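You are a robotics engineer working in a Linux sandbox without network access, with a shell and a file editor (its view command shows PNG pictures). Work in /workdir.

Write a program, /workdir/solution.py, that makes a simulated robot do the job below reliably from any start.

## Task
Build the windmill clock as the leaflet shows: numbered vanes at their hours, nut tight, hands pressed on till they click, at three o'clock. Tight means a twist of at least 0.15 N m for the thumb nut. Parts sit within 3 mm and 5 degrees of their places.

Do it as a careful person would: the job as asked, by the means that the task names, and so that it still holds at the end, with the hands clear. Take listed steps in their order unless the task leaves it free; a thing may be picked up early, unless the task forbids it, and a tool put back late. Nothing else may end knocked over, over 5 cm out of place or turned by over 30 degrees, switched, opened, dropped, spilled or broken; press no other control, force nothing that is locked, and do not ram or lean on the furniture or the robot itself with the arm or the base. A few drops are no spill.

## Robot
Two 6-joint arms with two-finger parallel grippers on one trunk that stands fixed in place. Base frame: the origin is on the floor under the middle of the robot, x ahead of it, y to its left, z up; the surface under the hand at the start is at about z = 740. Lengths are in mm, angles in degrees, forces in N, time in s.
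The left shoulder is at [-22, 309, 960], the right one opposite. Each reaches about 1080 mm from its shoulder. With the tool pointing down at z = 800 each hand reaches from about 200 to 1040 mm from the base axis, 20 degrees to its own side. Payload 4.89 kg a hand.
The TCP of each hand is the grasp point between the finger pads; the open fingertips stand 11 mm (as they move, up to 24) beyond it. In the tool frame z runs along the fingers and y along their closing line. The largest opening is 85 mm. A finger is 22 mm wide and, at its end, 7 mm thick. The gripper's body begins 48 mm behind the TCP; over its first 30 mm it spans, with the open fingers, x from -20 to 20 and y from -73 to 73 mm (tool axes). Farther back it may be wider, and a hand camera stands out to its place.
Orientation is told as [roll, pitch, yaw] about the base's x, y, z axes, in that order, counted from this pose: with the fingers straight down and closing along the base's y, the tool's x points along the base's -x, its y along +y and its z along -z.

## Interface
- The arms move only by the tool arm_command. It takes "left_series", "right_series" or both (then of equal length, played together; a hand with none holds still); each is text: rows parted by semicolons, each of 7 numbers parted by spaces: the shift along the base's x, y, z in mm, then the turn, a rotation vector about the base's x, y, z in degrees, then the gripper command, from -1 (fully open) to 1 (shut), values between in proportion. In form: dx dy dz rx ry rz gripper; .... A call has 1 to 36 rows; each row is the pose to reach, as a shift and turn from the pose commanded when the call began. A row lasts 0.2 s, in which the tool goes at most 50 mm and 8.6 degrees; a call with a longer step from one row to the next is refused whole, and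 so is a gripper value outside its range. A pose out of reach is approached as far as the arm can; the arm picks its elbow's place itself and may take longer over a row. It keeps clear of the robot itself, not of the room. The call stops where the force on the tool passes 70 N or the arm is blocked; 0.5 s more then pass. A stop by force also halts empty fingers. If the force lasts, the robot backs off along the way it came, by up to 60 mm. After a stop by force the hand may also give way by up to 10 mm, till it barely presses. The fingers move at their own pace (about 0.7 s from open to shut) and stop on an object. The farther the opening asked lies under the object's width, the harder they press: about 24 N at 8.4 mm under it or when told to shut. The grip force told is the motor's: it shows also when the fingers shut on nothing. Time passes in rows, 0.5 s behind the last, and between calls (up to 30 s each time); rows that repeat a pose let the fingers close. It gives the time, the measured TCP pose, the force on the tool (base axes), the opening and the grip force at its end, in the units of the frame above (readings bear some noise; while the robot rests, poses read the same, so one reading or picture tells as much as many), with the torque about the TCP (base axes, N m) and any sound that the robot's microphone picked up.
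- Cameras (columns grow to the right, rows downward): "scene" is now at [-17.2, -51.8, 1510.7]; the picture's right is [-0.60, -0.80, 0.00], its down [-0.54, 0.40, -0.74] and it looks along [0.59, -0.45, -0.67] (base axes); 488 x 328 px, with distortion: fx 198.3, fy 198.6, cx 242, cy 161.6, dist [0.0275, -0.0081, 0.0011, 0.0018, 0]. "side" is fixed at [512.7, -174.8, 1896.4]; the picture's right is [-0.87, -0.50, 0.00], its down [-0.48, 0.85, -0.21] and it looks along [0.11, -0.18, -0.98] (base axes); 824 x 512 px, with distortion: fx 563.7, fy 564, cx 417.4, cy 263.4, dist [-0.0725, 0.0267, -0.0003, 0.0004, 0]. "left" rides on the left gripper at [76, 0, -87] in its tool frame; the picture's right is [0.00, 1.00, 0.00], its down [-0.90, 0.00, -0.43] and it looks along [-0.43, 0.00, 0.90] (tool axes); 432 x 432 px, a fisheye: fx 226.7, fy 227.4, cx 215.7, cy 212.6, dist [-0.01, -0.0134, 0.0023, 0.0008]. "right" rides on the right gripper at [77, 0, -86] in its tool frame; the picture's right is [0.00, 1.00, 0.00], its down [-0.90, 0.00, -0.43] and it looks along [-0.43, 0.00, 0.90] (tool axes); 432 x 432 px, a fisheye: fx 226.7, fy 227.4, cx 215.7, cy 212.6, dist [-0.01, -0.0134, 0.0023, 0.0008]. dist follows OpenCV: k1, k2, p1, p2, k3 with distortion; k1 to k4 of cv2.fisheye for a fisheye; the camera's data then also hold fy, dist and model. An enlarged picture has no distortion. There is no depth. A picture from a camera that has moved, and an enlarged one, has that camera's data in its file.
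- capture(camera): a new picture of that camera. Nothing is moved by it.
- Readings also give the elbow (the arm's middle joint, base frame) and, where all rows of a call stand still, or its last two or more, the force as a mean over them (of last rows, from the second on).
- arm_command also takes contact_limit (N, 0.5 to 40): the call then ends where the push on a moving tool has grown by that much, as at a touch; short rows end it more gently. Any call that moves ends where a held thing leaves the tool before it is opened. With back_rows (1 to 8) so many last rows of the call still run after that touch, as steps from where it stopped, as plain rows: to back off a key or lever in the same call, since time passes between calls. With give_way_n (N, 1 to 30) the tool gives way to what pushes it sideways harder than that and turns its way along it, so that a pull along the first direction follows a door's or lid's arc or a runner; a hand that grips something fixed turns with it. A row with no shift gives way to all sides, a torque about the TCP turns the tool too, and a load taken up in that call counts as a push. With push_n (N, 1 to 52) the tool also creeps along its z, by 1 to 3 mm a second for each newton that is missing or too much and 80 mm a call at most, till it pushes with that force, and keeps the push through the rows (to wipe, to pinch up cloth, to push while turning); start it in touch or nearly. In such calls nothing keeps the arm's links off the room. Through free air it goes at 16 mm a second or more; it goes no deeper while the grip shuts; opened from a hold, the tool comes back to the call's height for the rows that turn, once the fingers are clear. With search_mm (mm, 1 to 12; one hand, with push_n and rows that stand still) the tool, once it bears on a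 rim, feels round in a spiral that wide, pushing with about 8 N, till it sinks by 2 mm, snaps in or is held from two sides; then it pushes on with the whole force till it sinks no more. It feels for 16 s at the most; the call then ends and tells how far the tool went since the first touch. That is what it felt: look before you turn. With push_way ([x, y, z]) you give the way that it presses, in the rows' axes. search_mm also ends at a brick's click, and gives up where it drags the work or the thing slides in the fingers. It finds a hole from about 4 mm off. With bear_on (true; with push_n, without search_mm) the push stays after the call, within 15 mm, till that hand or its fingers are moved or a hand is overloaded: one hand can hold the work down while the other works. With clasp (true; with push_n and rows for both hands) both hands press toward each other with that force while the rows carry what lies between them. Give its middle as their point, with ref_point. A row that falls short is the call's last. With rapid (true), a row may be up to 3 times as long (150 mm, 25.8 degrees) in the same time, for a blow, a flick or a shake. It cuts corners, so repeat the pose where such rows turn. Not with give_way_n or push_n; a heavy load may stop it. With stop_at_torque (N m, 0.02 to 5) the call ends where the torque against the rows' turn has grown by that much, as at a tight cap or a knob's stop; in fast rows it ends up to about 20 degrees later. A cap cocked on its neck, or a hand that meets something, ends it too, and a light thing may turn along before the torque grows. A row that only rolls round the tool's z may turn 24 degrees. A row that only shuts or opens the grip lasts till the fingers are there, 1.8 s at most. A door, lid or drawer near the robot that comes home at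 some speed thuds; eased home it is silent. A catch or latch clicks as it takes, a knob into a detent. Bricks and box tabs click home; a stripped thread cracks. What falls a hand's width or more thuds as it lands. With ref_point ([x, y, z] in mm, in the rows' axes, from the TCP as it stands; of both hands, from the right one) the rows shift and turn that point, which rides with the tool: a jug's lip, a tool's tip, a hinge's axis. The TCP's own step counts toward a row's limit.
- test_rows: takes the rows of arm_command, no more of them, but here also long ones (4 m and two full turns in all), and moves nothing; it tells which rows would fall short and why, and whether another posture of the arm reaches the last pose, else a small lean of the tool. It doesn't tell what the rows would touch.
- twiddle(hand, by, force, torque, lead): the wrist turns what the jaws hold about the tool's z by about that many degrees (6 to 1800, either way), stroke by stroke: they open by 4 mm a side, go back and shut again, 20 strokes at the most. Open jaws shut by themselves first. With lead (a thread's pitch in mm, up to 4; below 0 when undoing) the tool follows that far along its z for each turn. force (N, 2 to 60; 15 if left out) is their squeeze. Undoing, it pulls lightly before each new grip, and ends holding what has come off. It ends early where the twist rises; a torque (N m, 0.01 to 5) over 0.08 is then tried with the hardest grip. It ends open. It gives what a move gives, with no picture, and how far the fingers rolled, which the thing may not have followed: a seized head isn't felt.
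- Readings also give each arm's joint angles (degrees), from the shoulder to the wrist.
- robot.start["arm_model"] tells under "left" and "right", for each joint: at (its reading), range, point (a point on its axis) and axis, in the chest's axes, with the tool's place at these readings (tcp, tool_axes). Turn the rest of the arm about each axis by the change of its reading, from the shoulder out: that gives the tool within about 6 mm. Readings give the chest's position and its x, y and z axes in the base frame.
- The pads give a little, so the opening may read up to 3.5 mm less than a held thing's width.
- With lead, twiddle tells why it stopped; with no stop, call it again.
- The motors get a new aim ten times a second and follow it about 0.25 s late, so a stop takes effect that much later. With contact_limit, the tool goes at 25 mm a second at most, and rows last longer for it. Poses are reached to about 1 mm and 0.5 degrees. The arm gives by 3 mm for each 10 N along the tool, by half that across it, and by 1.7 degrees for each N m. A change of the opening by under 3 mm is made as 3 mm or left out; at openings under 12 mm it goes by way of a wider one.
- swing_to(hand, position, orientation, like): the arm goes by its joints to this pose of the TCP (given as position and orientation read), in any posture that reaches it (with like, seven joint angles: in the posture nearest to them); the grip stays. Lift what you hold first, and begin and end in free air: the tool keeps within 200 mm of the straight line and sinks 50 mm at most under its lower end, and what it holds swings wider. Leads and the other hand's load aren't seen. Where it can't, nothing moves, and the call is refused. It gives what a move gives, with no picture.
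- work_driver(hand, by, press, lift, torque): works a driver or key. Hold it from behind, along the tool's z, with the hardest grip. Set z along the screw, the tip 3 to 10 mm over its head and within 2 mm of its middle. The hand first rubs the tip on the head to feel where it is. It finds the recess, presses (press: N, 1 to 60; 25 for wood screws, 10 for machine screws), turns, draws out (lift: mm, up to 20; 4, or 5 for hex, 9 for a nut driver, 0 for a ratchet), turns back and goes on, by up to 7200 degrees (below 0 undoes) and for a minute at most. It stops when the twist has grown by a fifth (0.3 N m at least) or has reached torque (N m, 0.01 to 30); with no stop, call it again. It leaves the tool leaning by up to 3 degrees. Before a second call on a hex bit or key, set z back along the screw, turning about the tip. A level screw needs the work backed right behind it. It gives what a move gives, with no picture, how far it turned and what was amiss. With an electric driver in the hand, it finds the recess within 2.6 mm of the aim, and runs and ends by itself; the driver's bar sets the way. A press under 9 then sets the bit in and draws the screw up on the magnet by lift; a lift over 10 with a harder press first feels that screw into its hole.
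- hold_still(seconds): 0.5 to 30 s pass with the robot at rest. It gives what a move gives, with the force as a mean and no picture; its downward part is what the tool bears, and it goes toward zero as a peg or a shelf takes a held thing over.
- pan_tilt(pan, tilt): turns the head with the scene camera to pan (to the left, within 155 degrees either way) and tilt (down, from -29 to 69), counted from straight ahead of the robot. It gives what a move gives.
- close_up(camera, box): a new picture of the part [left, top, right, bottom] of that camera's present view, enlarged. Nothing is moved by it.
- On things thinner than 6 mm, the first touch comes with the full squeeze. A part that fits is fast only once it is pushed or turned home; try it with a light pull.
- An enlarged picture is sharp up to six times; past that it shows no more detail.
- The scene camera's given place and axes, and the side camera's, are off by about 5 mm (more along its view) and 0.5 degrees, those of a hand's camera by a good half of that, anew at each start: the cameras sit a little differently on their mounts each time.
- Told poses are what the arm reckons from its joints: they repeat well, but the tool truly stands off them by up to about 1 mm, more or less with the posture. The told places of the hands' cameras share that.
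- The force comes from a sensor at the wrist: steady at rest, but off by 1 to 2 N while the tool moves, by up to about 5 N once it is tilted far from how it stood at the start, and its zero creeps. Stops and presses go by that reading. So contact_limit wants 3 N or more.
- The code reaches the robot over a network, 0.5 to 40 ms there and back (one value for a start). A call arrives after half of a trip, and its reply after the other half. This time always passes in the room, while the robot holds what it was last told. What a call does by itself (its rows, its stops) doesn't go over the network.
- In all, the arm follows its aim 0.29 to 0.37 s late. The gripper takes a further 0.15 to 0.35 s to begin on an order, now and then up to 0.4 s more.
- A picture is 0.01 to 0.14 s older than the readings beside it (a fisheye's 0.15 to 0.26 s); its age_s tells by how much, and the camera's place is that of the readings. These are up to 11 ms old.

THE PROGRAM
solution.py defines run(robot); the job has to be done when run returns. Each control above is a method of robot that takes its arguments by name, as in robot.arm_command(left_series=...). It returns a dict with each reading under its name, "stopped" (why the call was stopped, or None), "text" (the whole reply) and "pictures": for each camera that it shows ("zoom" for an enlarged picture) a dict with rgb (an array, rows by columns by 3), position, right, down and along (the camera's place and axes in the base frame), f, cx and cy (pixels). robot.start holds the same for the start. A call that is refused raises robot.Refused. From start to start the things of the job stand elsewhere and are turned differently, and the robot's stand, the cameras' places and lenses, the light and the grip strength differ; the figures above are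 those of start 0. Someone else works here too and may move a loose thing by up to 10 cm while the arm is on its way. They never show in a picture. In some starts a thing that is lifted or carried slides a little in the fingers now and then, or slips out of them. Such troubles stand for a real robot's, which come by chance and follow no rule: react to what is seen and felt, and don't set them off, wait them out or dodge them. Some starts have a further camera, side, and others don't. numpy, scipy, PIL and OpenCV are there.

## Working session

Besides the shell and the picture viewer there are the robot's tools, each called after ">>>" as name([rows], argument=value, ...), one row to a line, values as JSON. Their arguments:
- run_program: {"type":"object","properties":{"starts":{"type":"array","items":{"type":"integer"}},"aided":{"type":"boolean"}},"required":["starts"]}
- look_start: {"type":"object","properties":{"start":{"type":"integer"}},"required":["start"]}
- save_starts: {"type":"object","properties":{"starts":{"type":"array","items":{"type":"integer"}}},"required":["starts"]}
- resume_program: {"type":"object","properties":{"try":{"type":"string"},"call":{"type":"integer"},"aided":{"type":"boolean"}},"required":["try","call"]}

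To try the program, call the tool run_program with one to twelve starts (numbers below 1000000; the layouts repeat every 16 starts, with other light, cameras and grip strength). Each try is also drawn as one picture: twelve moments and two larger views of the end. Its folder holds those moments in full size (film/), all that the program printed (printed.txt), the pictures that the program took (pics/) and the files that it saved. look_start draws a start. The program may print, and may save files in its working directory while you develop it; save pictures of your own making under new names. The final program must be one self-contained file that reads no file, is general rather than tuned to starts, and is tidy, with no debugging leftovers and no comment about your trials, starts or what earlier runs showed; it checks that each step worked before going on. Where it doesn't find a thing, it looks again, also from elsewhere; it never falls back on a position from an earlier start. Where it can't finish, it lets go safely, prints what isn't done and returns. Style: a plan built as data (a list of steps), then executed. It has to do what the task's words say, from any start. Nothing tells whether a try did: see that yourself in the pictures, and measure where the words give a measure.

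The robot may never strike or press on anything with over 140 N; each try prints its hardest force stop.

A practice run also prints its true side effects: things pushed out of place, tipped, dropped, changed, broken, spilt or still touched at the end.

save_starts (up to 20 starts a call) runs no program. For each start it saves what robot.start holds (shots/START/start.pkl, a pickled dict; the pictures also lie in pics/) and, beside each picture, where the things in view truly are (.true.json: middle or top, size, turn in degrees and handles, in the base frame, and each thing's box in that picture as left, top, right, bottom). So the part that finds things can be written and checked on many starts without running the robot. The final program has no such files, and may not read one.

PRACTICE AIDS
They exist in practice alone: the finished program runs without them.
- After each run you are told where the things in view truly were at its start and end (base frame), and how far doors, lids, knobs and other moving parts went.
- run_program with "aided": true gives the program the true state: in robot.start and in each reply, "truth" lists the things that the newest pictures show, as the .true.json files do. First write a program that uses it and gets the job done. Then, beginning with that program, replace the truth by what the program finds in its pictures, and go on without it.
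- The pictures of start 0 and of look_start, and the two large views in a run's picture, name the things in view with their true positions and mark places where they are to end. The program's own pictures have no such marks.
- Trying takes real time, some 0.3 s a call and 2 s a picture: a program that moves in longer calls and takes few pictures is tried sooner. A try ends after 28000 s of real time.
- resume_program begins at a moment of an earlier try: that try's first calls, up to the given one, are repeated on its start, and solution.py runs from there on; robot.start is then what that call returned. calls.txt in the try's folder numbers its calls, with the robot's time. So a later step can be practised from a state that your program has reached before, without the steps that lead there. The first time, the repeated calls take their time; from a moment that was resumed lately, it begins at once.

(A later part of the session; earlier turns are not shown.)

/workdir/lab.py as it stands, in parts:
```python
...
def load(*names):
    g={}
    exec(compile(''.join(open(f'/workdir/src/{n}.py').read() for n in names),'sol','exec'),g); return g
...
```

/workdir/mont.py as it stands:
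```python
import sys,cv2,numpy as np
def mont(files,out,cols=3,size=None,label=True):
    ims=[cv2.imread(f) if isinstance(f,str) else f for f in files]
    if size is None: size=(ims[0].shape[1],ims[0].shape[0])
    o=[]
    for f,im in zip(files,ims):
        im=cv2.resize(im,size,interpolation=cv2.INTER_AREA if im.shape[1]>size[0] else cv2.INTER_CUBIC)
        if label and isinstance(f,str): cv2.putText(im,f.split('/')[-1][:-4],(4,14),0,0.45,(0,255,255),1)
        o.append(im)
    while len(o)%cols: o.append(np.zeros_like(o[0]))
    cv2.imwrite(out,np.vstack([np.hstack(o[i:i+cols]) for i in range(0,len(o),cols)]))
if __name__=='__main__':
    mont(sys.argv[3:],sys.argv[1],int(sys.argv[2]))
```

```bash
cd /workdir && cat src/c_vision.py src/d_arm.py
```

```text
# ---------------------------------------------------------------- pictures

Match = namedtuple("Match", "score pose")
# How far a fitted pose may stray from its guess: shifts along x, y, z and turns about them.
FIXED = np.full(6, 0.01)
FLAT = np.array([30, 30, 0.01, 0.01, 0.01, 30])
LEVEL = np.array([30, 30, 10, 0.01, 0.01, 30])
FREE = np.array([30, 30, 4, 12, 12, 30])
MOUNT = np.array([3, 3, 7, 0.4, 0.4, 0.4])


def best_of(matches):
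    return max(matches, key=lambda match: match.score, default=Match(0.0, np.eye(4)))


class Camera:
    """Takes enlarged pictures; mount is how the camera truly sits, relative to its told place."""

    def __init__(self, robot, name):
        self.robot, self.name, self.mount = robot, name, np.eye(4)
        self.native = robot.start["pictures"][name]
        self.size = np.array(self.native["rgb"].shape[1::-1])

    def picture(self, place=None, points=None, hand=Shape()):
        """A picture of the whole view, or of these points as the camera sees them from its place."""
        low, high = np.zeros(2), self.size
        if points is not None:
            local = apply(inv(place), points)
            slope = norm(local[:, :2], axis=1) / np.maximum(local[:, 2], 1)
            spread = np.arctan(slope).clip(0, 0.95) if self.native["model"] == "fisheye" else slope
            pixels = (unit(local[:, :2]) * spread[:, None] * self.native["f"]
                      + (self.native["cx"], self.native["cy"])).clip(0, self.size)
            half = np.maximum(np.ptp(pixels, axis=0) / 2 + 6, 40)
            middle = ((pixels.min(0) + pixels.max(0)) / 2)
            low, high = (middle - half).clip(0), np.minimum(middle + half, self.size)
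        reply = self.robot.close_up(camera=self.name, box=[int(v) for v in (*low, *high)])
        return Picture(reply["pictures"]["zoom"], self, hand)


def told_place(data):
    return rigid(np.transpose([data["right"], data["down"], data["along"]]), data["position"])


class Picture:
    """A picture without distortion; hand is the shape of the gripper that stands in its way."""

    def __init__(self, data, camera, hand):
        self.colours = cv2.GaussianBlur(data["rgb"].astype(np.float32), (0, 0), 0.8)
        self.told, self.camera, self.hand = told_place(data), camera, hand
        self.focal, self.middle = data["f"], np.array([data["cx"], data["cy"]])

    @property
    def place(self):
        return self.told @ self.camera.mount

    def project(self, points):
        local = apply(inv(self.place), points)
        return local[..., :2] / np.maximum(local[..., 2:], 1) * self.focal + self.middle

    def shows(self, points):
        pixels = self.project(points)
        shown = ((pixels > 2) & (pixels < np.subtract(self.colours.shape[1::-1], 3))).all(-1)
        shown[shown] = ~self.hand.hides(points[shown], self.place[:3, 3])
        return shown

    def sample(self, pixels):
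        return cv2.remap(self.colours, pixels.astype(np.float32), None, cv2.INTER_LINEAR,
                         borderMode=cv2.BORDER_REPLICATE)

    def edges_across(self, pixels, normals, reach):
        """Edges on a line across each pixel: their offsets and strengths from 0 to 1."""
        offsets = np.arange(-np.ceil(reach) - 2, np.ceil(reach) + 3)
        line = pixels[:, None] + offsets[:, None] * normals[:, None]
        aside = 1.5 * normals[:, None, ::-1] * (1, -1)
        before, on, after = (self.sample(line + k * aside) for k in (-1, 0, 1))
        profile = (before + on + after) / 3
        slope = norm(profile[:, 2:] - profile[:, :-2], axis=-1) / 2
        low, peak, high = slope[:, :-2], slope[:, 1:-1], slope[:, 2:]
        drift = norm(after - before, axis=-1)[:, 2:-2] / 3
        faint = 1.8 + 0.012 * profile[:, 2:-2].mean(-1)
        strength = (peak ** 2 - 2 * drift ** 2).clip(0) / (peak ** 2 + faint ** 2)
        fine = 0.5 * (low - high) / np.minimum(low - 2 * peak + high, -1e-6)
        return offsets[2:-2] + fine.clip(-1, 1), strength * (peak >= low) * (peak > high)


class Trace:
    """The edges that one picture shows near those of a shape, within reach (mm) of them."""

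    def __init__(self, picture, shape, pose, reach, others):
        eye = picture.place[:3, 3]
        points, tangents = shape.edges(apply(inv(pose), eye))
        placed = apply(pose, points)
        seen = picture.shows(placed)
        seen[seen] = ~others.hides(placed[seen], eye)
        self.picture, self.points, self.share = picture, points[seen], seen.mean()
        if seen.any():
            self.pixels = picture.project(placed[seen])
            along = picture.project(apply(pose, self.points + tangents[seen])) - self.pixels
            scale = picture.focal / np.median(norm(placed[seen] - eye, axis=1))
            self.normals = unit(along)[:, ::-1] * (1, -1)
            self.weights = (norm(along, axis=1) / scale).clip(0, 1)
            self.reach = max(reach * scale, 3)
            self.offsets, self.strengths = picture.edges_across(self.pixels, self.normals, self.reach)

    def gaps(self, pose, spread):
        """How far the edges found lie from the shape's, and how likely each is the right one."""
        moved = ((self.picture.project(apply(pose, self.points)) - self.pixels) * self.normals).sum(1)
        gaps = self.offsets - moved[:, None]
        return gaps, self.strengths * np.exp(-0.5 * (gaps / spread) ** 2)

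    def equations(self, pose, spread):
        """Weighted rows for a change of the pose and of the camera's mount, and their right side."""
        gaps, likely = self.gaps(pose, spread)
        total = likely.sum(1) + 1e-9
        place, placed = self.picture.place, apply(pose, self.points)
        local = apply(inv(place), placed)
        slope = np.c_[self.normals, -(self.normals * local[:, :2]).sum(1) / local[:, 2]]
        slope *= self.picture.focal / local[:, 2:]
        pull = slope @ place[:3, :3].T
        rows = np.c_[pull, np.radians(np.cross(placed - pose[:3, 3], pull)),
                     -slope, -np.radians(np.cross(local, slope))]
        weight = np.sqrt(self.weights * total / (total + 0.3)) / (0.5 + spread)
        return rows * weight[:, None], (likely * gaps).sum(1) / total * weight


def fit(shape, guess, pictures, slack, reach, others=Shape(), calibrate=False):
    """Moves the shape from the guess until its edges lie on those in the pictures.

    The score is the share of its edges found there. With calibrate, the camera's mount is fitted too.
    """
    pose, camera = guess, pictures[0].camera
    firmness = 1 / np.r_[slack, MOUNT]
    free = 12 if calibrate else 6
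    for near, rounds in ((reach, 8), (reach / 4, 4), (0, 3)):
        traces = [Trace(picture, shape, pose, near, others) for picture in pictures]
        traces = [trace for trace in traces if len(trace.points) >= 8]
        if sum(trace.share for trace in traces) < 0.2:
            return Match(0.0, guess)
        for progress in np.linspace(1, 0, rounds):
            rows, sides = zip(*(t.equations(pose, (t.reach / 2.5) ** progress) for t in traces))
            drift = np.r_[difference(pose, guess), difference(camera.mount, np.eye(4))]
            rows = np.vstack([*rows, np.diag(firmness)])[:, :free]
            change = np.linalg.solve(rows.T @ rows, rows.T @ np.r_[(*sides, -drift * firmness)])
            pose = nudged(pose, change[:6])
            if calibrate:
                camera.mount = camera.mount @ nudged(np.eye(4), change[6:])
    found = np.concatenate([trace.gaps(pose, 1.0)[1].max(1) for trace in traces])
    return Match(np.average(found, weights=np.concatenate([t.weights for t in traces])), pose)


def flatten(pictures, plane, half, pixel):
    """What the pictures show of a plane around its origin; rows go along its x, columns along y."""
    x, y = np.meshgrid(*(np.arange(-h, h + pixel / 2, pixel) for h in half), indexing="ij")
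    points = apply(plane, np.stack([x, y, 0 * x], -1))
    image, known = np.zeros((*x.shape, 3), np.float32), np.zeros(x.shape, bool)
    for picture in pictures:
        new = ~known
        new[new] = picture.shows(points[new])
        image[new], known = picture.sample(picture.project(points))[new], known | new
    return image, known


def sightings(shape, face, pictures, plane, half, pixel, turns=range(0, 360, 5), count=6):
    """Likely poses of a shape that lies on the plane, by the outline that it has at the height face."""
    image, known = flatten(pictures, plane @ shift(z=face), half, pixel)
    tone = np.log(cv2.GaussianBlur(image, (0, 0), 0.7) + 25)
    dx, dy = (cv2.Sobel(tone, cv2.CV_32F, *order) / 8 for order in ((0, 1), (1, 0)))
    xx, xy, yy = (cv2.GaussianBlur((a * b).sum(-1), (0, 0), 0.8) for a, b in ((dx, dx), (dx, dy), (dy, dy)))
    known = cv2.erode(known.astype(np.float32), np.ones((7, 7)))
    points, tangents = shape.edges(np.array([0, 0, 1e4]))
    chosen = np.flatnonzero((abs(points[:, 2] - face) < 1) & (abs(tangents[:, 2]) < 0.5))
    chosen = chosen[::1 + len(chosen) // 70]
    middle = points[chosen].mean(0) * (1, 1, 0)
    margin = int(norm(points[chosen] - middle, axis=1).max() / pixel) + 2
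    fields = []
    for angle in np.radians(np.arange(0, 180, 15)):
        c, s = np.cos(angle), np.sin(angle)
        across = s * s * xx - 2 * s * c * xy + c * c * yy
        field = (4 * across - 3 * (xx + yy)).clip(0) / (across + 0.025 ** 2) * known
        field = cv2.dilate(field.astype(np.float32), np.ones((3, 3)))
        fields.append(np.pad(cv2.GaussianBlur(field, (0, 0), 0.8), margin))
    scores = np.zeros((len(turns), *known.shape), np.float32)
    for score, yaw in zip(scores, turns):
        steps = np.rint(apply(turn(z=yaw), points[chosen] - middle) / pixel).astype(int) + margin
        ways = np.degrees(np.arctan2(tangents[chosen, 1], tangents[chosen, 0])) + yaw
        for (row, column, _), way in zip(steps, np.rint(ways / 15).astype(int) % 12):
            score += fields[way][row:row + len(known), column:column + known.shape[1]]
    best, found = scores.max(0) / len(chosen), []
    while len(found) < count and best.max() > 0.3:
        row, column = np.unravel_index(best.argmax(), best.shape)
        yaw = turns[scores[:, row, column].argmax()]
        pose = plane @ level(row * pixel - half[0], column * pixel - half[1], 0, yaw) @ shift(*-middle)
        found.append(Match(best.max(), pose))
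        cv2.circle(best, (int(column), int(row)), int(20 / pixel), 0, -1)
    return found


def numeral(pictures, pose):
    """Reads a vane's numeral; one without is "plain"."""
    image, known = flatten(pictures, pose @ shift(42, 0, 9), (15, 16), 0.5)
    grey = image.mean(-1)[:, ::-1]
    paper = cv2.morphologyEx(grey, cv2.MORPH_CLOSE, np.ones((1, 17)))
    ink = (1 - (grey + 5) / (paper + 5)).astype(np.float32)
    if known.mean() < 0.9:
        return None
    if np.percentile(ink, 90) < 0.15:
        return "plain"
    likeness = {}
    for name, strokes in NUMERALS.items():
        pattern = np.zeros((51, 55), np.float32)
        for bottom, top in strokes:
            cv2.line(pattern, (round(27 + 2 * bottom), 3), (round(27 + 2 * top), 47), 1, 5)
        pattern = cv2.GaussianBlur(pattern, (0, 0), 1.2)
        likeness[name] = cv2.matchTemplate(ink, pattern, cv2.TM_CCOEFF_NORMED).max()
    best = max(likeness, key=likeness.get)
    return best if likeness[best] > 0.55 else None


# ---------------------------------------------------------------- arms

class Arm:
    """One arm: its reach, its straight moves, its gripper and its camera."""

    WRIST_LIMIT = 166.0    # the last joint is kept this near the middle of its range
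    SPARE_REACH = 9.0

    def __init__(self, link, side):
        self.link, self.side = link, side
        model = link.robot.start["arm_model"][side]
        joints = np.array(model["point"]) + link.reading["chest position"]
        across = np.array(model["axis"][1])
        flat = joints - np.outer(joints @ across, across)
        self.base = joints[0]
        self.offset = np.dot(joints[6] - joints[0], across)
        self.length = norm(flat[3] - flat[1]) + norm(flat[4] - flat[3])
        self.knuckle = norm((flat[6] - flat[5])[:2])
        self.hand_length = model["point"][5][2] - model["tcp"][2]
        self.aim = self.pose
        self.opening = FULL_OPENING
        self.camera = Camera(link.robot, side)
        self.lens = inv(self.pose) @ told_place(self.camera.native)
        self.calibrated = False

    def read(self, name):
        return self.link.reading[f"{self.side}_{name}"]

    @property
    def pose(self):
        spin = Rotation.from_euler("xyz", self.read("orientation"), degrees=True).as_matrix()
        return rigid(spin, self.read("position")) @ DOWN

    @property
    def width(self):
        return self.read("width")

    def posture(self, poses):
        """For tool poses: the reach to spare, the last joint's angle and the arm's bearing."""
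        along, camera_side = poses[..., :3, 2], poses[..., :3, 0]
        wrist = poses[..., :3, 3] - self.hand_length * along - self.base
        radius = np.maximum(norm(wrist[..., :2], axis=-1), abs(self.offset) + 1)
        bearing = np.arctan2(wrist[..., 1], wrist[..., 0]) - np.arcsin(self.offset / radius)
        across = np.stack([-np.sin(bearing), np.cos(bearing), 0 * bearing], -1)
        outward = unit(np.cross(along, across))
        stretch = norm(wrist - self.knuckle * outward - self.offset * across, axis=-1)
        roll = np.arctan2((np.cross(outward, camera_side) * along).sum(-1),
                          -(outward * camera_side).sum(-1))
        spare = np.minimum(self.length - stretch, stretch - 180)
        return spare, np.degrees(roll), np.degrees(bearing)

    def reaches(self, poses, spare=SPARE_REACH, wrist=WRIST_LIMIT):
        left, roll, _ = self.posture(poses)
        return (left >= spare) & (abs(roll) <= wrist)

    def line(self, start, end, step=45.0):
        """Poses from start to end, a row apart; the wrist turns the way that its range allows."""
        def split(pose):
            axis = np.cross([0, 0, -1], pose[:3, 2])
            tilt = unit(axis) * lean(pose)
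            return tilt, heading(turn(*-tilt) @ pose @ DOWN), sum(self.posture(pose)[1:])

        (tilt0, yaw0, round0), (tilt1, yaw1, round1) = split(start), split(end)
        spin = round1 - round0 + wrapped(yaw1 - yaw0 - (round1 - round0))
        travel = end[:3, 3] - start[:3, 3]
        count = 1 + int(max(norm(travel) / step, np.hypot(spin, norm(tilt1 - tilt0)) / 7.8))
        return [shift(*(start[:3, 3] + s * travel)) @ turn(*(tilt0 + s * (tilt1 - tilt0)))
                @ turn(z=yaw0 + s * spin) @ DOWN for s in np.arange(1, count + 1) / count]

    def follow(self, poses, **options):
        """Goes through the poses, one a row. Returns why it stopped early, or None."""
        poses = list(poses) + [poses[-1]]
        command = 1 - 2 * np.clip(self.opening / FULL_OPENING, 0, 1)
        while poses:
            rows = [difference(pose, self.aim) for pose in poses[:36]]
            rows = list(itertools.takewhile(lambda row: norm(row[3:]) < 150, rows))
            text = "; ".join(" ".join(f"{v:.3f}" for v in (*row, command)) for row in rows)
            stopped = self.link.call("arm_command", **{f"{self.side}_series": text}, **options)
            self.aim, poses = poses[len(rows) - 1], poses[len(rows):]
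            off = difference(self.pose, self.aim)
            if stopped or norm(off[:3]) > 6 or norm(off[3:]) > 2:
                self.aim = self.pose
            if stopped:
                return stopped
        return None

    def move(self, *targets, step=45.0, **options):
        poses = [self.aim]
        for target in targets:
            if abs(difference(target, poses[-1])).max() > 0.05:
                poses += self.line(poses[-1], target, step)
        return self.follow(poses[1:] or poses, **options)

    def within_reach(self, pose):
        """The pose, drawn toward the arm's base as far as needed."""
        short = max(self.SPARE_REACH / 2 - self.posture(pose)[0], 0)
        return shift(*unit((self.base - pose[:3, 3]) * (1, 1, 0)) * 1.2 * short) @ pose

    def travel(self, pose, height):
        """Up to this height at least, across and down to the pose."""
        height = max(height, min(self.aim[2, 3], pose[2, 3]))
        above = [self.within_reach(shift(z=max(height - p[2, 3], 0)) @ p) for p in (self.aim, pose)]
        if self.move(*above, pose):
            raise Trouble(f"the {self.side} arm met something on its way")

    def set_opening(self, opening):
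        self.opening = opening
        command = 1 - 2 * np.clip(opening / FULL_OPENING, 0, 1)
        self.link.call("arm_command", **{f"{self.side}_series": f"0 0 0 0 0 0 {command:.3f}"})

    def rest(self, seconds=0.5):
        self.link.call("hold_still", seconds=seconds)

    def picture(self, points=None):
        return self.camera.picture(self.pose @ self.lens, points, gripper(round(self.width)).at(self.pose))


class Link:
    """The robot's controls, with the newest readings and what has been heard."""

    def __init__(self, robot):
        self.robot, self.reading, self.heard = robot, robot.start, ""

    def call(self, control, **arguments):
        try:
            self.reading = getattr(self.robot, control)(**arguments)
        except self.robot.Refused as refusal:
            raise Trouble(f"{control} was refused: {refusal}") from None
        self.heard += f" {self.reading.get('heard') or ''}"
        return self.reading["stopped"]
```

```bash
cd /workdir && cat src/e_scene.py lab.py exp/spy.py exp/s1.py; nproc; free -g
```

```text
# ---------------------------------------------------------------- where things are

def box(centre, *half):
    """The corners of a box around a point, or around a pose's origin."""
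    corners = np.array(list(itertools.product(*((-h, h) for h in half))), float)
    return apply(centre, corners) if np.ndim(centre) == 2 else corners + centre


def around(points, margin):
    return (points[::5, None] + box(np.zeros(3), margin, margin, 0)).reshape(-1, 3)


class Scene:
    """What is known of the board, the wheel and the loose parts, and how it is found out."""

    HAND_CORNERS = np.array([(x, y, -48, 1) for x in (-25, 25) for y in (-73, 73)]
                            + [(105, y, -90, 1) for y in (-25, 25)]).T
    TRAVEL_HEIGHT = 125.0      # of the TCP over the board: the fingers clear the spindle
    FOUND = 0.5                # the least score of a part that counts as seen
    WHEEL_FOUND = 0.4
    STATIONS = [(0, -330, 0), (0, 330, 0), (0, 0, 0),      # x, y and yaw on the board, to survey from
                (40, -440, 90), (40, 440, 90), (0, -150, 90), (0, 150, 90)]

    def __init__(self, link):
        self.link, self.arms = link, [Arm(link, "right"), Arm(link, "left")]
        self.board = self.wheel = self.working = None
        self.loose = []                                       # parts, in the base frame
        self.mounted = [Part("plain", seat("plain", 12))]     # parts, in the wheel's frame

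    @property
    def clock(self):
        return FRAME + shape_of(self.mounted)

    def heights(self, points, margin=0.0):
        """How high the points are over the board, widened by the margin, or over the table."""
        local = apply(inv(self.board), points)
        return local[..., 2] + BOARD_THICKNESS * (abs(local[..., :2]) > BOARD_SIZE / 2 + margin).any(-1)

    def overhang(self, tools):
        """A cost for a hand that sticks out beyond the board, where other things stand."""
        corners = (inv(self.board) @ tools @ self.HAND_CORNERS)[..., :2, :]
        behind = corners[..., 0, :].max(-1) - BOARD_SIZE[0] / 2 - 15
        beside = abs(corners[..., 1, :]).max(-1) - BOARD_SIZE[1] / 2 - 70
        return 1.5 * behind.clip(0) + 0.3 * beside.clip(0)

    def travel(self, arm, pose):
        """Moves the empty hand to the pose, once the other arm is out of the way."""
        if self.working is not arm:
            self.park(self.arms[arm is self.arms[0]])
            self.working = arm
        arm.travel(pose, self.board[2, 3] + self.TRAVEL_HEIGHT)

    def park(self, arm):
        pose = level(*arm.base[:2] + (400, 0), TABLE + 290) @ DOWN
        if abs(difference(pose, arm.aim)).max() > 5:
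            arm.travel(pose, TABLE + 200)

    def viewpoint(self, arm, target, distance, yaws, least_tilt=0):
        """The best pose from which the arm's camera looks down on the target, and its cost."""
        outward = np.cross((0, 0, -1), unit((target - arm.base) * (1, 1, 0)))
        options = list(itertools.product(range(least_tilt, 41, 10), enumerate(yaws)))
        back = shift(*-arm.lens[:3, 3] - distance * unit(np.array([-0.14, 0, 1])))
        poses = np.array([shift(*target) @ turn(*outward * tilt) @ turn(z=yaw) @ DOWN @ back
                          for tilt, (_, yaw) in options])
        costs = [tilt + 2 * rank for tilt, (rank, _) in options] + self.overhang(poses)
        costs[~arm.reaches(poses)] = np.inf
        return costs.min(), poses[costs.argmin()]

    def view(self, target, distance, yaws=None, arm=None, least_tilt=0):
        """Brings a hand's camera over the target. Returns that arm."""
        choices = []
        for each in [arm] if arm else self.arms:
            near = heading(each.aim @ DOWN) + np.array([0, 40, -40, 80, -80, 130, -130, 180])
            cost, pose = self.viewpoint(each, target, distance, near if yaws is None else yaws, least_tilt)
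            cost += 0.05 * norm(target - each.base) + 8 * (each is not self.working)
            choices.append((cost, pose, each))
        cost, pose, arm = min(choices, key=lambda choice: choice[0])
        if cost == np.inf:
            raise Trouble(f"no camera gets a view of {target.round()}")
        if not arm.calibrated:
            self.calibrate(arm)
        self.travel(arm, pose)
        return arm

    # ------------------------------------------------------------ the wheel

    def spot_wheel(self):
        """Finds the wheel roughly, from wherever the cameras are; else from other places."""
        head, plane = Camera(self.link.robot, "scene"), level(700, -100, TABLE + BOARD_THICKNESS)
        for pan in (None, 0, -45, 45):
            if pan is not None:
                self.link.call("pan_tilt", pan=pan, tilt=45)
                for arm, side in zip(self.arms, (-1, 1)):
                    arm.travel(level(450, side * (420 - abs(pan) * 4), TABLE + 330) @ DOWN, TABLE + 300)
            whole = head.picture()
            cameras = [lambda points: head.picture(whole.told, points)] + [a.picture for a in self.arms]
            for picture, closer in zip([whole, None, None], cameras):
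                for rough in sightings(self.clock, 20, [picture or closer(None)], plane, (450, 800), 4, count=3):
                    match = self.search_wheel([closer(box(rough.pose, 170, 170, 20))], rough.pose, 40)
                    if match.score > self.WHEEL_FOUND:
                        self.wheel = self.board = match.pose
                        return
        raise Trouble("the clock frame is nowhere to be seen")

    def search_wheel(self, pictures, near, reach):
        clock = self.clock
        guesses = sightings(clock, 20, pictures, near, (130 + reach, 130 + reach), 2, count=3)
        score, pose = best_of(fit(clock, shift(z=z) @ guess.pose, pictures, LEVEL, 6)
                              for guess in guesses for z in (-10, 0, 10))
        return Match(score, level(*pose[:2, 3], near[2, 3], heading(pose)))

    def find_wheel(self, arm):
        """Looks for the wheel around the place where it was."""
        for distance, tilt in ((300, 0), (400, 10)):
            self.view(self.wheel[:3, 3], distance, arm=arm, least_tilt=tilt)
            match = self.search_wheel([arm.picture(box(self.wheel, 200, 240, 20))], self.wheel, 130)
            if match.score > self.WHEEL_FOUND:
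                self.wheel = match.pose
                return
        raise Trouble("the clock frame is not where it was")

    def calibrate(self, arm):
        """Finds how the camera sits on the hand, from several views of the wheel."""
        arm.calibrated = True
        try:
            self.find_wheel(arm)
            pictures = []
            for distance, yaw, tilt in ((260, 0, 0), (190, 100, 0), (210, 0, 30), (190, -100, 0)):
                yaw += arm.posture(arm.aim)[2]
                self.view(apply(self.wheel, (0, 0, 20)), distance, [yaw, yaw + 25, yaw - 25], arm, tilt)
                pictures += [arm.picture(box(self.wheel @ shift(z=20), h, h, 10)) for h in (125, 55)]
            self.adjust(arm.camera, pictures)
        except Trouble:
            arm.calibrated, arm.camera.mount = False, np.eye(4)
            raise

    def adjust(self, camera, pictures):
        clock, trials = self.clock, []
        for depth in (-12, -6, 0, 6, 12):
            camera.mount = shift(z=depth)
            trials.append((fit(clock, self.wheel, pictures[::2], LEVEL, 7, calibrate=True), camera.mount))
        match, camera.mount = max(trials, key=lambda trial: trial[0].score)
        start = level(*match.pose[:2, 3], self.wheel[2, 3], heading(match.pose))
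        wheel = fit(clock, start, pictures, LEVEL * (1, 1, 0.2, 1, 1, 1), 3, calibrate=True).pose
        if min(fit(clock, wheel, [picture], FIXED, 0).score for picture in pictures) < 0.3:
            raise Trouble(f"the {camera.name} camera could not be calibrated")
        self.wheel, self.board = wheel, shift(z=wheel[2, 3] - self.board[2, 3]) @ self.board

    # ------------------------------------------------------------ loose parts

    def on_wheel(self, part, radius=160):
        return norm((part.points - self.wheel[:3, 3])[:, :2], axis=1).min() < radius

    def locate(self, guess, pictures):
        """Fits a part near the guess: lying flat, else leaning on the board's edge, else on other things."""
        shape, eye, pivot = guess.model.shape, pictures[0].place[:3, 3], guess.middle
        pictures = [picture for picture in pictures if picture.shows(guess.points).mean() > 0.1] or pictures
        flat = shift(*pivot) @ turn(z=heading(guess.pose)) @ shift(*-apply(inv(guess.pose), pivot))
        crowded = self.on_wheel(guess) or any(
            not part.is_at(guess) and KDTree(part.points[:, :2]).query(guess.points[:, :2])[0].min() < 2
            for part in self.loose)

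        def raised(pose, height):
            return shift(*(pivot - eye) * height / (pivot - eye)[2]) @ pose

        def resting(pose, height=0):
            for _ in range(2):
                pose = raised(pose, height - self.heights(apply(pose, shape.points)).min())
            return pose

        def tilted(*angles):
            return [shift(*pivot) @ turn(*angle * way) @ shift(*-pivot) @ flat
                    for angle in angles for way in circle(1, 8)]

        def likely(match, stage):
            points = apply(match.pose, shape.points)
            sunk, afloat = -self.heights(points, -2.5).min(), self.heights(points, 2.5).min() * (not crowded)
            return Match(match.score - 0.04 * stage - 0.03 * max(sunk - 2, afloat - 2, 0), match.pose)

        top = self.board[2, 3] - flat[2, 3]
        stages = [(FLAT, [raised(flat, top), raised(flat, top - BOARD_THICKNESS)]),
                  (FREE, [guess.pose] + [resting(pose) for pose in tilted(8, 20, 35)])]
        if crowded:
            stages.append((FREE, [resting(pose, h) for pose in [flat] + tilted(15) for h in (10, 20, 32, 50)]))
        best = Match(0.0, guess.pose)
        for stage, (slack, starts) in enumerate(stages):
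            if best.score < 0.8:
                best = best_of([best] + [likely(fit(shape, start, pictures, slack, 4), stage) for start in starts])
        kind = numeral(pictures, best.pose) if guess.model is VANE_MODEL else guess.kind
        return Part(kind or guess.kind, best.pose, best.score * bool(kind))

    def sighted(self, kind, pictures, plane, half, count):
        model = MODELS[kind]
        return [Part(kind, pose, score) for score, pose in
                sightings(model.shape, model.face, pictures, plane, half, 1.3, range(0, model.symmetry, 5), count)]

    def recognise(self, pictures, plane, half, kinds):
        """The loose parts of these kinds that the pictures show around the plane's origin."""
        guesses = self.sighted("plain", pictures, plane, half, 20) if "plain" in kinds else []
        for kind in kinds:
            if MODELS[kind] is not VANE_MODEL:
                guesses += self.sighted(kind, pictures, plane, half, 3)
        mounted, found = [Part(part.kind, self.wheel @ part.pose) for part in self.mounted], []
        for guess in sorted(guesses, key=lambda part: -part.score):
            sure = [part for part in mounted + found if part.score > 0.75]
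            if guess.score > 0.45 and not any(guess.is_at(part) for part in sure):
                found.append(self.locate(guess, pictures))
        found = sorted(found, key=lambda part: -part.score)
        return [part for k, part in enumerate(found) if part.score > self.FOUND
                and not any(part.is_at(other) for other in mounted + found[:k])]

    def survey(self, x, y, yaw, wanted):
        """Notes the loose parts around this place on the board; wanted counts those still to be mounted."""
        plane, half = self.board @ level(x, y, 0, yaw), (220, 270)
        arm = self.view(plane[:3, 3], 500, heading(plane) + np.array([0, 180, 30, -30]))
        tiles = [arm.picture(box(plane @ shift(*corner), 115, 140, 0)) for corner in rectangle(105, 130)]
        edges = fit(BOARD, self.board, tiles, FLAT, 15)
        if edges.score > 0.5 and abs(y) > 250:
            self.board = edges.pose
        self.loose = [part for part in self.loose
                      if (abs(apply(inv(plane), part.middle)[:2]) > np.subtract(half, 50)).any()]
        found = self.recognise(tiles, plane, half, [kind for kind in wanted if wanted[kind]])
        found += [part for part in self.loose if not any(part.is_at(other) for other in found)]
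        found.sort(key=lambda part: -part.score)
        self.loose = [part for k, part in enumerate(found)
                      if [other.kind for other in found[:k]].count(part.kind) < wanted[part.kind]]

    def examine(self, part, arm):
        """Looks at a loose part from near by and notes its exact pose."""
        self.view(part.middle, 200, arm=arm)
        picture = arm.picture(around(part.points, 18))
        seen = self.locate(part, [picture])
        if seen.score < 0.7:
            plane = level(*part.middle[:2], part.pose[2, 3])
            others = [self.locate(guess, [picture]) for guess in self.sighted(part.kind, [picture], plane, (80, 80), 3)]
            seen = max([seen] + [other for other in others if norm(other.middle - part.middle) < 30],
                       key=lambda each: each.score)
        return seen
import pickle,json,time,glob,sys
from mont import mont
def load(*names):
    g={}
    exec(compile(''.join(open(f'/workdir/src/{n}.py').read() for n in names),'sol','exec'),g); return g
globals().update({k:v for k,v in load('a_head','b_shapes','c_vision').items() if not k.startswith('__')})
class Cam:
    def __init__(s,mount=np.eye(4)): s.mount=mount
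def pic(d,cam):
    hand=gripper(d['width']).at(d['tool']) if 'tool' in d else Shape()
    p=Picture(d,cam,hand); p.rgb=d['rgb']; return p
def overlay(p,items,k=2,others=Shape()):
    im=cv2.resize(p.rgb[:,:,::-1],None,fx=k,fy=k,interpolation=cv2.INTER_CUBIC)
    for shape,pose in items:
        P,_=shape.edges(apply(inv(pose),p.place[:3,3])); P=apply(pose,P); P=P[p.shows(P)&~others.hides(P,p.place[:3,3])]
        for u in p.project(P): cv2.circle(im,(int((u[0]*k+(k-1)/2)*16),int((u[1]*k+(k-1)/2)*16)),14,(0,255,0),-1,cv2.LINE_AA,4)
    return im
def ps(T): return '[%.1f %.1f %.1f | yaw %.1f lean %.1f]'%(*T[:3,3],heading(T),lean(T))
G=load('a_head','b_shapes','c_vision','d_arm','e_scene'); globals().update({k:v for k,v in G.items() if not k.startswith('__')})
class FakeRobot:
    def __init__(s,n): s.start=pickle.load(open(f'/workdir/shots/{n%16}/start.pkl','rb'))
def truth(n):
    T={}
    for f in glob.glob(f'/workdir/shots/{n%16}/pics/*.true.json'):
        for t in json.load(open(f))['things']: T[(t['name'],tuple(t['centre']))]=t
    return list(T.values())
NAMES={'plain vane':'plain','number three vane':'III','number six vane':'VI','number nine vane':'IX','hub cover':'cover','thumb nut':'nut','hour hand':'hour hand','minute hand':'minute hand'}


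import time as _time, pickle as _pickle, traceback as _tb
class Spy:
    def __init__(s, robot):
        s._r=robot; s.start=robot.start; s.Refused=robot.Refused; s.last=robot.start; s.pics=[]; s.tag=''; s.t0=_time.time(); s.n=0
    def __getattr__(s, name):
        f=getattr(s._r,name)
        def call(**kw):
            r=f(**kw); s.n+=1
            if name in ('close_up','capture'):
                d=dict(list(r['pictures'].values())[0]); c=kw['camera']; d.update(cam=c,tag=s.tag,box=kw.get('box'),call=s.n)
                if c in ('left','right'):
                    spin=Rotation.from_euler('xyz',s.last[c+'_orientation'],degrees=True).as_matrix()
                    d.update(tool=rigid(spin,s.last[c+'_position'])@DOWN,width=s.last[c+'_width'])
                s.pics.append(d)
            else: s.last=r
            return r
        return call
    def save(s): _pickle.dump(s.pics,open('pics.pkl','wb'))
def ps(T): return '[%.1f %.1f %.1f | yaw %.1f lean %.1f]'%(*T[:3,3],heading(T),lean(T))
def run(robot):
    spy=Spy(robot); S=Scene(Link(spy))
    try:
        spy.tag='spot'; S.spot_wheel(); print('spot',ps(S.wheel),len(spy.pics))
        for st in ((0,-330),(0,330)):
            spy.tag='cal'; n=len(spy.pics); S.survey(st); 
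            for d in spy.pics[-4:]: d['tag']='survey'
            a=S.working; print(a.side,len(spy.pics)-n,ps(S.wheel),difference(a.camera.mount,np.eye(4)).round(2),ps(a.pose),spy.last['t'],int(_time.time()-spy.t0))
        _pickle.dump(dict(wheel=S.wheel,board=S.board,**{a.side:a.camera.mount for a in S.arms}),open('state.pkl','wb'))
    except Exception: print(_tb.format_exc()[-600:])
    spy.save()
2
               total        used        free      shared  buff/cache   available
Mem:               3           0           3           0           0           3
Swap:              0           0           0
```

```bash
cd /workdir && ls exp runs tmp && cat runs/009_start8/calls.txt | tail -30 && python3 -c "
import json,glob
for f in sorted(glob.glob('shots/8/pics/*.true.json'))[:1]:
    print(json.dumps(json.load(open(f)))[:3000])
"
```

```text
exp:
e1.py
e2.py
e3.py
e4.py
e5.py
e6.py
e7.py
e8.py
e9.py
lib0.py
s1.py
spy.py

runs:
002_start1
003_start8
004_start8
005_start8
006_start8
007_start8
008_start8
009_start8
010_start8
011_start8
012_start13
012_start14
012_start3
012_start8
013_start8
014_start8
015_start0
015_start13
016_start1
016_start10
016_start2
016_start4
016_start5
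016_start6
016_start7
016_start9

tmp:
a.png
cal.pkl
layouts.pkl
m0.png
m1.png
mount8.pkl
par.pkl
t1.py
t2.py
t3.py
t4.py
t5.py
t6.py
t7.py
t8.py
t9.py
v.py
122 171.7 s arm_command
123 173.0 s arm_command
124 174.1 s arm_command
125 175.4 s arm_command
126 176.5 s arm_command
127 178.0 s arm_command
128 179.0 s hold_still
129 179.0 s close_up
130 180.3 s arm_command
131 183.8 s hold_still
132 183.8 s close_up
133 185.3 s arm_command
134 185.3 s close_up
135 186.8 s arm_command
136 187.9 s arm_command
137 189.2 s arm_command
138 190.5 s arm_command
139 191.7 s arm_command
140 192.9 s arm_command
141 194.1 s arm_command
142 196.0 s arm_command
143 197.0 s hold_still
144 197.0 s close_up
145 198.3 s arm_command
146 201.8 s hold_still
147 201.8 s close_up
148 203.3 s arm_command
149 203.3 s close_up
150 204.8 s arm_command
151 205.9 s arm_command
{"time_s": 0.0, "things": [{"name": "plain vane", "centre": [750.0, -230.0, 753.0], "size": [50.0, 120.0, 9.0], "yaw": -90.0, "tilt": 0, "foot_top_z": [749.0, 758.0], "box": [49, 231, 74, 273]}, {"name": "plain vane", "centre": [750.0, 200.0, 753.0], "size": [50.0, 120.0, 9.0], "yaw": -90.0, "tilt": 0, "foot_top_z": [749.0, 758.0], "box": [220, 234, 242, 282]}, {"name": "number three vane", "centre": [910.0, 266.0, 754.0], "size": [50.0, 120.0, 10.0], "yaw": 90.0, "tilt": 0, "foot_top_z": [749.0, 759.0], "box": [246, 290, 268, 324]}, {"name": "plain vane", "centre": [750.0, -362.0, 753.0], "size": [50.0, 120.0, 9.0], "yaw": -90.0, "tilt": 0, "foot_top_z": [749.0, 758.0], "box": [18, 229, 41, 268]}, {"name": "plain vane", "centre": [750.0, 266.0, 753.0], "size": [50.0, 120.0, 9.0], "yaw": 90.0, "tilt": 0, "foot_top_z": [749.0, 758.0], "box": [252, 233, 277, 281]}, {"name": "number six vane", "centre": [750.0, -296.0, 754.0], "size":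 [50.0, 120.0, 10.0], "yaw": 90.0, "tilt": 0, "foot_top_z": [749.0, 759.0], "box": [29, 229, 53, 270]}, {"name": "plain vane", "centre": [706.0, 432.0, 753.0], "size": [50.0, 120.0, 9.0], "yaw": 138.0, "tilt": 0, "foot_top_z": [749.0, 758.0], "box": [313, 215, 351, 258]}, {"name": "plain vane", "centre": [910.0, 200.0, 753.0], "size": [50.0, 120.0, 9.0], "yaw": -90.0, "tilt": 0, "foot_top_z": [749.0, 758.0], "box": [219, 291, 238, 324]}, {"name": "number nine vane", "centre": [750.0, 332.0, 754.0], "size": [50.0, 120.0, 10.0], "yaw": -90.0, "tilt": 0, "foot_top_z": [749.0, 759.0], "box": [277, 233, 300, 280]}, {"name": "plain vane", "centre": [910.0, 332.0, 753.0], "size": [50.0, 120.0, 9.0], "yaw": -90.0, "tilt": 0, "foot_top_z": [749.0, 758.0], "box": [267, 289, 288, 322]}, {"name": "plain vane", "centre": [895.0, 436.0, 753.0], "size": [50.0, 120.0, 9.0], "yaw": 173.0, "tilt": 0, "foot_top_z": [749.0, 758.0], "box": [294, 292, 306, 307]}, {"name": "hub cover", "centre": [920.0, -265.0, 757.0], "size": [112.0, 107.0, 16.0], "yaw": -90.0, "tilt": 0, "foot_top_z": [749.0, 765.0], "box": [55, 281, 86, 309]}, {"name": "thumb nut", "centre": [734.0, -495.0, 745.0], "size": [27.0, 27.0, 10.0], "yaw": -132.0, "tilt": 0, "foot_top_z": [740.0, 750.0], "box": [0, 234, 7, 244]}, {"name": "hour hand", "centre": [888.0, -365.0, 754.0], "size": [83.0, 18.0, 10.0], "yaw": 0.0, "tilt": 0, "foot_top_z": [749.0, 759.0], "box": [37, 273, 50, 294]}, {"name": "minute hand", "centre": [890.0, -468.0, 754.0], "size": [18.0, 117.0, 10.0], "yaw": -41.0, "tilt": 10, "foot_top_z": [739.0, 768.0], "box": [14, 267, 38, 293]}]}
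```

View /workdir/start0/pics/000_side.png

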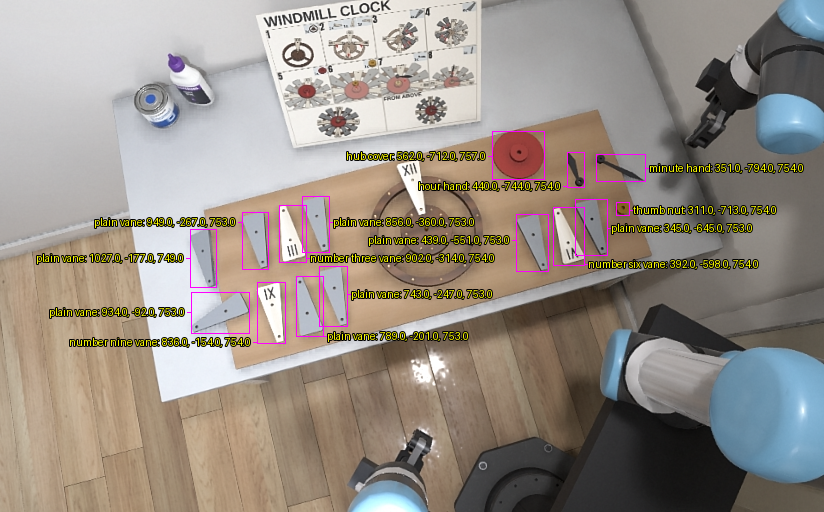

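```bash
cd /workdir && cat exp/e7.py exp/e8.py exp/e9.py | head -220; cat runs/014_start8/printed.txt | head -60
```

```text
def run(robot):
    x=X(robot); h='right'
    rng=np.random.default_rng(0)
    aimp,aimR=x.pose(h)
    def send(p,R,step=45,still=1,**kw):
        nonlocal aimp,aimR
        d=p-aimp; w=Rot.from_matrix(R@aimR.T).as_rotvec(degrees=True)
        n=int(max(np.linalg.norm(d)/step,np.linalg.norm(w)/8,0))+1
        rows=[list(d*k/n)+list(w*k/n)+[-1] for k in range(1,n+1)]; rows+=[rows[-1]]*still
        x.r=robot.arm_command(right_series='; '.join(' '.join('%.4f'%v for v in row) for row in rows),**kw)
        aimp,aimR=p.copy(),R.copy()
    def err(p,R):
        q,S=x.pose(h); return q-p, Rot.from_matrix(S@R.T).as_rotvec(degrees=True)
    def f(p,R):
        a,b=err(p,R); return ' '.join('%5.1f'%v for v in np.r_[a,b])
    for p,yaw in [([760,-200,900],0),([880,-100,880],-60),([700,0,870],100),([870,-15,860],20),([650,-350,880],-100)]:
        p=np.array(p,float); R=RR(yaw); send(p,R); s=f(p,R); x.hold(1); print('arrive',s,'| held',f(p,R))
        for k in range(3):
            a,b=err(p,R); send(aimp-a,Rot.from_rotvec(-b,degrees=True).as_matrix()@aimR); print('   corr',f(p,R))
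        p=p-[0,0,10]; send(aimp-[0,0,10],aimR,step=2,contact_limit=8); print('   down',f(p,R))
        p=p-[0,0,10]; send(aimp-[0,0,10],aimR,step=2,contact_limit=8); print('   down',f(p,R))
        send(aimp,aimR); print('   still',f(p,R))
FULL_OPENING=85.0
import time,pickle
def ext(w): return np.interp(w,[0,20,30,40,50,65,85],[23.8,24,23.3,22.2,20.7,17.5,11])
def run(robot):
    if 'arm_model' not in robot.start: robot.start['arm_model']=pickle.load(open('/workdir/shots/8/start.pkl','rb'))['arm_model']
    L=Link(robot); a=Arm(L,'right'); a.opening=0; pics=[]
    def say(tag):
        r=L.reading; print(tag,r['t'],(r['stopped'] or '')[:55],a.read('position'),a.read('orientation'),r.get('right_mean force',a.read('wrist_force')),'Mz',a.read('torque')[2],'w',a.width,r.get('heard',''))
    def look(box,tag):
        z=dict(robot.close_up(camera='right',box=box)['pictures']['zoom']); z.update(tag=tag,tool=a.pose,width=a.width,cam='right'); pics.append(z)
    def T(x,y,z,yaw): return level(x,y,z,yaw)@DOWN
    cx,cy=835.8,-15.1
    a.move(T(cx,cy,865,170)); print(a.posture(a.pose),a.read('joint angles')); look([150,190,280,320],'hover')
    a.move(T(cx,cy,815,170),step=2,contact_limit=4); say('touch'); z=a.pose[2,3]
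    def roll(deg,step,**kw):
        n=int(np.ceil(abs(deg)/step)); s=a.aim
        return a.follow([s@turn(z=deg*k/n) for k in range(1,n+1)],**kw)
    for k in range(12):
        z-=1.25*300/360
        a.move(T(cx,cy,z,170))
        st=roll(300,23 if k<5 else 8,stop_at_torque=0.08); say('stroke %d'%k)
        if st: break
        a.set_opening(36); roll(-300,23); a.set_opening(0)
    L.call('hold_still',seconds=0.5); say('rest'); look([150,190,280,320],'down')
    a.move(shift(z=-4)@a.aim,step=2); say('press')
    for k in range(14):
        roll(3,3); say('turn')
        if a.read('torque')[2]>0.3: break
    a.set_opening(36); say('open'); a.move(shift(z=50)@a.aim)
    a.move(T(cx,cy,870,0)); look([150,190,280,320],'tight')
    pickle.dump(pics,open('pics.pkl','wb'))
FULL_OPENING=85.0
import time,pickle
def ext(w): return np.interp(w,[0,20,30,40,50,65,85],[23.8,24,23.3,22.2,20.7,17.5,11])
def run(robot):
    if 'arm_model' not in robot.start: robot.start['arm_model']=pickle.load(open('/workdir/shots/8/start.pkl','rb'))['arm_model']
    L=Link(robot); a=Arm(L,'right'); a.opening=0; pics=[]; t0=time.time()
    def say(tag):
        r=L.reading; print(tag,r['t'],'%.0f'%(time.time()-t0),(r['stopped'] or '')[18:55],a.read('position'),a.read('orientation'),r.get('right_mean force',a.read('wrist_force')),'Mz',a.read('torque')[2],'w',a.width,r.get('heard',''))
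    def look(box,tag):
        z=dict(robot.close_up(camera='right',box=box)['pictures']['zoom']); z.update(tag=tag,tool=a.pose,width=a.width,cam='right'); pics.append(z)
    def T(x,y,z,yaw): return level(x,y,z,yaw)@DOWN
    def grip(w):
        a.opening=w; L.call('arm_command',right_series='0 0 0 0 0 0 %.3f'%(1-2*w/85))
    cx,cy=835.9,-15.1
    a.move(T(cx,cy,865,170))
    a.move(T(cx,cy,822,170),step=4,contact_limit=10); say('touch'); z=a.pose[2,3]
    def roll(deg,step,dz=0,**kw):
        n=int(np.ceil(abs(deg)/step)); s=a.aim
        return a.follow([shift(z=-dz*k/n)@s@turn(z=deg*k/n) for k in range(1,n+1)],**kw)
    z-=1
    for k in range(12):
        a.move(T(cx,cy,z,170)); z-=1.25*300/360
        st=roll(300,23 if k<4 else 10,1.04,stop_at_torque=0.12); say('stroke %d'%k)
        if st: break
        grip(36); roll(-300,23); grip(0); say('  regrip')
    L.call('hold_still',seconds=0.5); say('rest'); look([150,190,280,320],'down')
    grip(36); a.move(T(cx,cy,820,90)); grip(0); say('regrip')
    a.move(shift(z=-5)@a.aim,step=2); say('press')
    for k in range(14):
        roll(4,4); say('turn')
        if a.read('torque')[2]>0.3: break
    grip(36); say('open'); a.move(shift(z=50)@a.aim)
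    a.move(T(cx,cy,870,0)); look([150,190,280,320],'tight')
    pickle.dump(pics,open('pics.pkl','wb'))
touch 158.9 17 (right hand): the force on the tool c [836.0, -14.4, 838.9] [0.3, -0.1, 169.9] [-0.7, 0.6, -1.7] Mz 0.0 w 26.0 
stroke 0 165.1 40  [835.0, -16.2, 836.5] [-0.4, 0.0, -129.9] [-0.8, -1.0, -0.6] Mz 0.01 w 26.0 
  regrip 172.8 50  [835.4, -15.8, 836.9] [-0.3, 0.0, 170.2] [0.03, -0.49, -0.08] Mz 0.0 w 5.6 
stroke 1 179.8 70  [835.9, -15.9, 836.3] [-0.2, 0.2, -129.8] [0.3, 0.2, 2.3] Mz 0.03 w 5.6 
  regrip 188.0 80  [835.8, -16.0, 835.9] [-0.3, 0.1, 169.9] [0.34, -0.22, 0.04] Mz -0.01 w 5.6 
stroke 2 195.1 97  [835.8, -15.9, 835.2] [-0.2, 0.1, -129.8] [-0.3, 0.4, -0.1] Mz 0.02 w 5.6 
  regrip 203.0 109  [836.0, -16.2, 835.4] [-0.3, 0.2, 170.0] [-0.36, -0.53, 1.28] Mz 0.0 w 5.6 
stroke 3 210.4 131  [836.0, -16.0, 834.9] [-0.2, 0.0, -130.2] [0.4, 0.0, 2.9] Mz 0.03 w 5.6 
  regrip 218.4 144  [835.9, -16.0, 834.7] [-0.4, 0.2, 170.0] [-0.08, -0.56, 2.13] Mz -0.01 w 5.6 
stroke 4 229.4 180  [836.0, -15.9, 834.5] [0.0, 0.0, -130.2] [0.1, -0.1, 4.4] Mz 0.03 w 5.6 
  regrip 238.2 196  [835.9, -15.7, 834.1] [-0.1, 0.0, 169.9] [-0.27, -0.2, 1.57] Mz -0.01 w 5.6 
stroke 5 250.0 239  [836.0, -15.2, 833.5] [0.0, 0.1, -129.7] [-0.6, -0.3, 3.8] Mz 0.05 w 5.6 
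  regrip 258.1 253  [835.5, -15.8, 833.7] [-0.1, 0.1, 170.1] [-0.57, -0.36, 2.83] Mz -0.01 w 5.6 
stroke 6 269.1 293  [835.6, -16.2, 832.8] [-0.2, 0.4, -129.9] [-0.9, -0.7, 4.3] Mz 0.05 w 5.6 
  regrip 277.8 309  [835.8, -16.1, 832.8] [-0.1, 0.2, 170.1] [-0.32, -0.32, 2.93] Mz -0.01 w 5.6 
stroke 7 289.2 351  [835.8, -15.7, 832.0] [0.0, 0.1, -129.9] [-0.4, -0.1, 3.8] Mz 0.03 w 5.6 
  regrip 297.2 364  [836.0, -15.7, 832.0] [-0.2, 0.1, 170.1] [-0.4, -0.67, 2.56] Mz -0.01 w 5.6 
stroke 8 309.0 402  [836.0, -15.3, 830.9] [0.0, 0.1, -129.8] [-0.8, -0.5, 5.4] Mz 0.03 w 5.6 
  regrip 317.3 415  [836.0, -15.7, 830.9] [-0.1, 0.1, 170.1] [-0.38, -0.02, 2.55] Mz -0.03 w 5.6 
stroke 9 321.5 428 (right hand): the torque grew by the  [836.0, -16.1, 830.6] [-0.1, 0.0, 97.5] [0.4, -0.4, 0.8] Mz -0.02 w 5.6 
rest 322.5 431  [835.9, -16.1, 830.6] [-0.1, 0.0, 98.6] [0.69, 0.54, 0.2] Mz -0.01 w 5.6 
regrip 326.7 439  [835.8, -14.9, 819.9] [-0.1, 0.0, 91.2] [0.06, -0.15, 0.31] Mz 0.01 w 26.5 
press 328.2 442  [835.8, -14.9, 819.9] [-0.1, 0.0, 91.2] [-2.0, -1.0, 8.8] Mz 0.01 w 26.5 
turn 329.3 446  [835.9, -14.9, 819.9] [-0.1, 0.1, 87.1] [-1.6, -1.0, 9.0] Mz 0.04 w 26.5 
turn 330.4 449  [835.9, -14.9, 819.9] [-0.1, 0.1, 83.3] [-2.2, -1.1, 8.9] Mz 0.04 w 26.5 
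turn 331.5 452  [836.0, -14.9, 819.8] [-0.1, 0.1, 79.2] [-1.8, -1.3, 8.7] Mz 0.04 w 26.5 
turn 332.6 456  [836.0, -14.9, 819.8] [-0.1, 0.1, 75.2] [-2.1, -0.4, 8.9] Mz 0.04 w 26.5 
turn 333.7 459  [836.1, -14.9, 819.8] [-0.1, 0.0, 71.0] [-2.1, -0.9, 9.1] Mz 0.03 w 26.5 
turn 334.8 463  [836.1, -14.9, 819.8] [-0.2, 0.0, 67.2] [-2.1, -1.3, 8.6] Mz 0.04 w 26.5 
turn 335.9 466  [836.2, -14.9, 819.8] [-0.3, 0.0, 63.0] [-2.4, -1.3, 8.9] Mz 0.03 w 26.5 
turn 337.0 470  [836.2, -14.9, 819.8] [-0.2, 0.0, 59.3] [-2.1, -1.0, 9.1] Mz 0.03 w 26.5 
turn 338.1 474  [836.3, -14.9, 819.7] [-0.3, 0.0, 55.1] [-1.8, -1.1, 8.9] Mz 0.04 w 26.5 
turn 339.2 478  [836.3, -15.0, 819.7] [-0.2, 0.0, 51.4] [-2.2, -1.1, 8.8] Mz 0.04 w 26.5 
turn 340.3 481  [836.3, -15.2, 819.9] [-0.2, -0.1, 47.1] [-1.9, -0.6, 8.6] Mz 0.03 w 26.5 
turn 341.4 485  [836.3, -15.2, 819.9] [-0.3, -0.1, 43.2] [-2.3, -0.7, 9.1] Mz 0.04 w 26.5 
turn 342.5 489  [836.4, -15.2, 819.8] [-0.2, -0.1, 39.3] [1.0, 0.0, 9.3] Mz 0.03 w 26.5 
turn 343.6 493  [836.5, -15.2, 819.8] [-0.1, -0.2, 35.1] [0.7, -0.6, 8.3] Mz 0.01 w 26.5 
open 345.3 497  [836.4, -15.3, 819.8] [-0.2, -0.2, 35.1] [-0.02, 0.13, 0.18] Mz 0.01 w 36.4 
```

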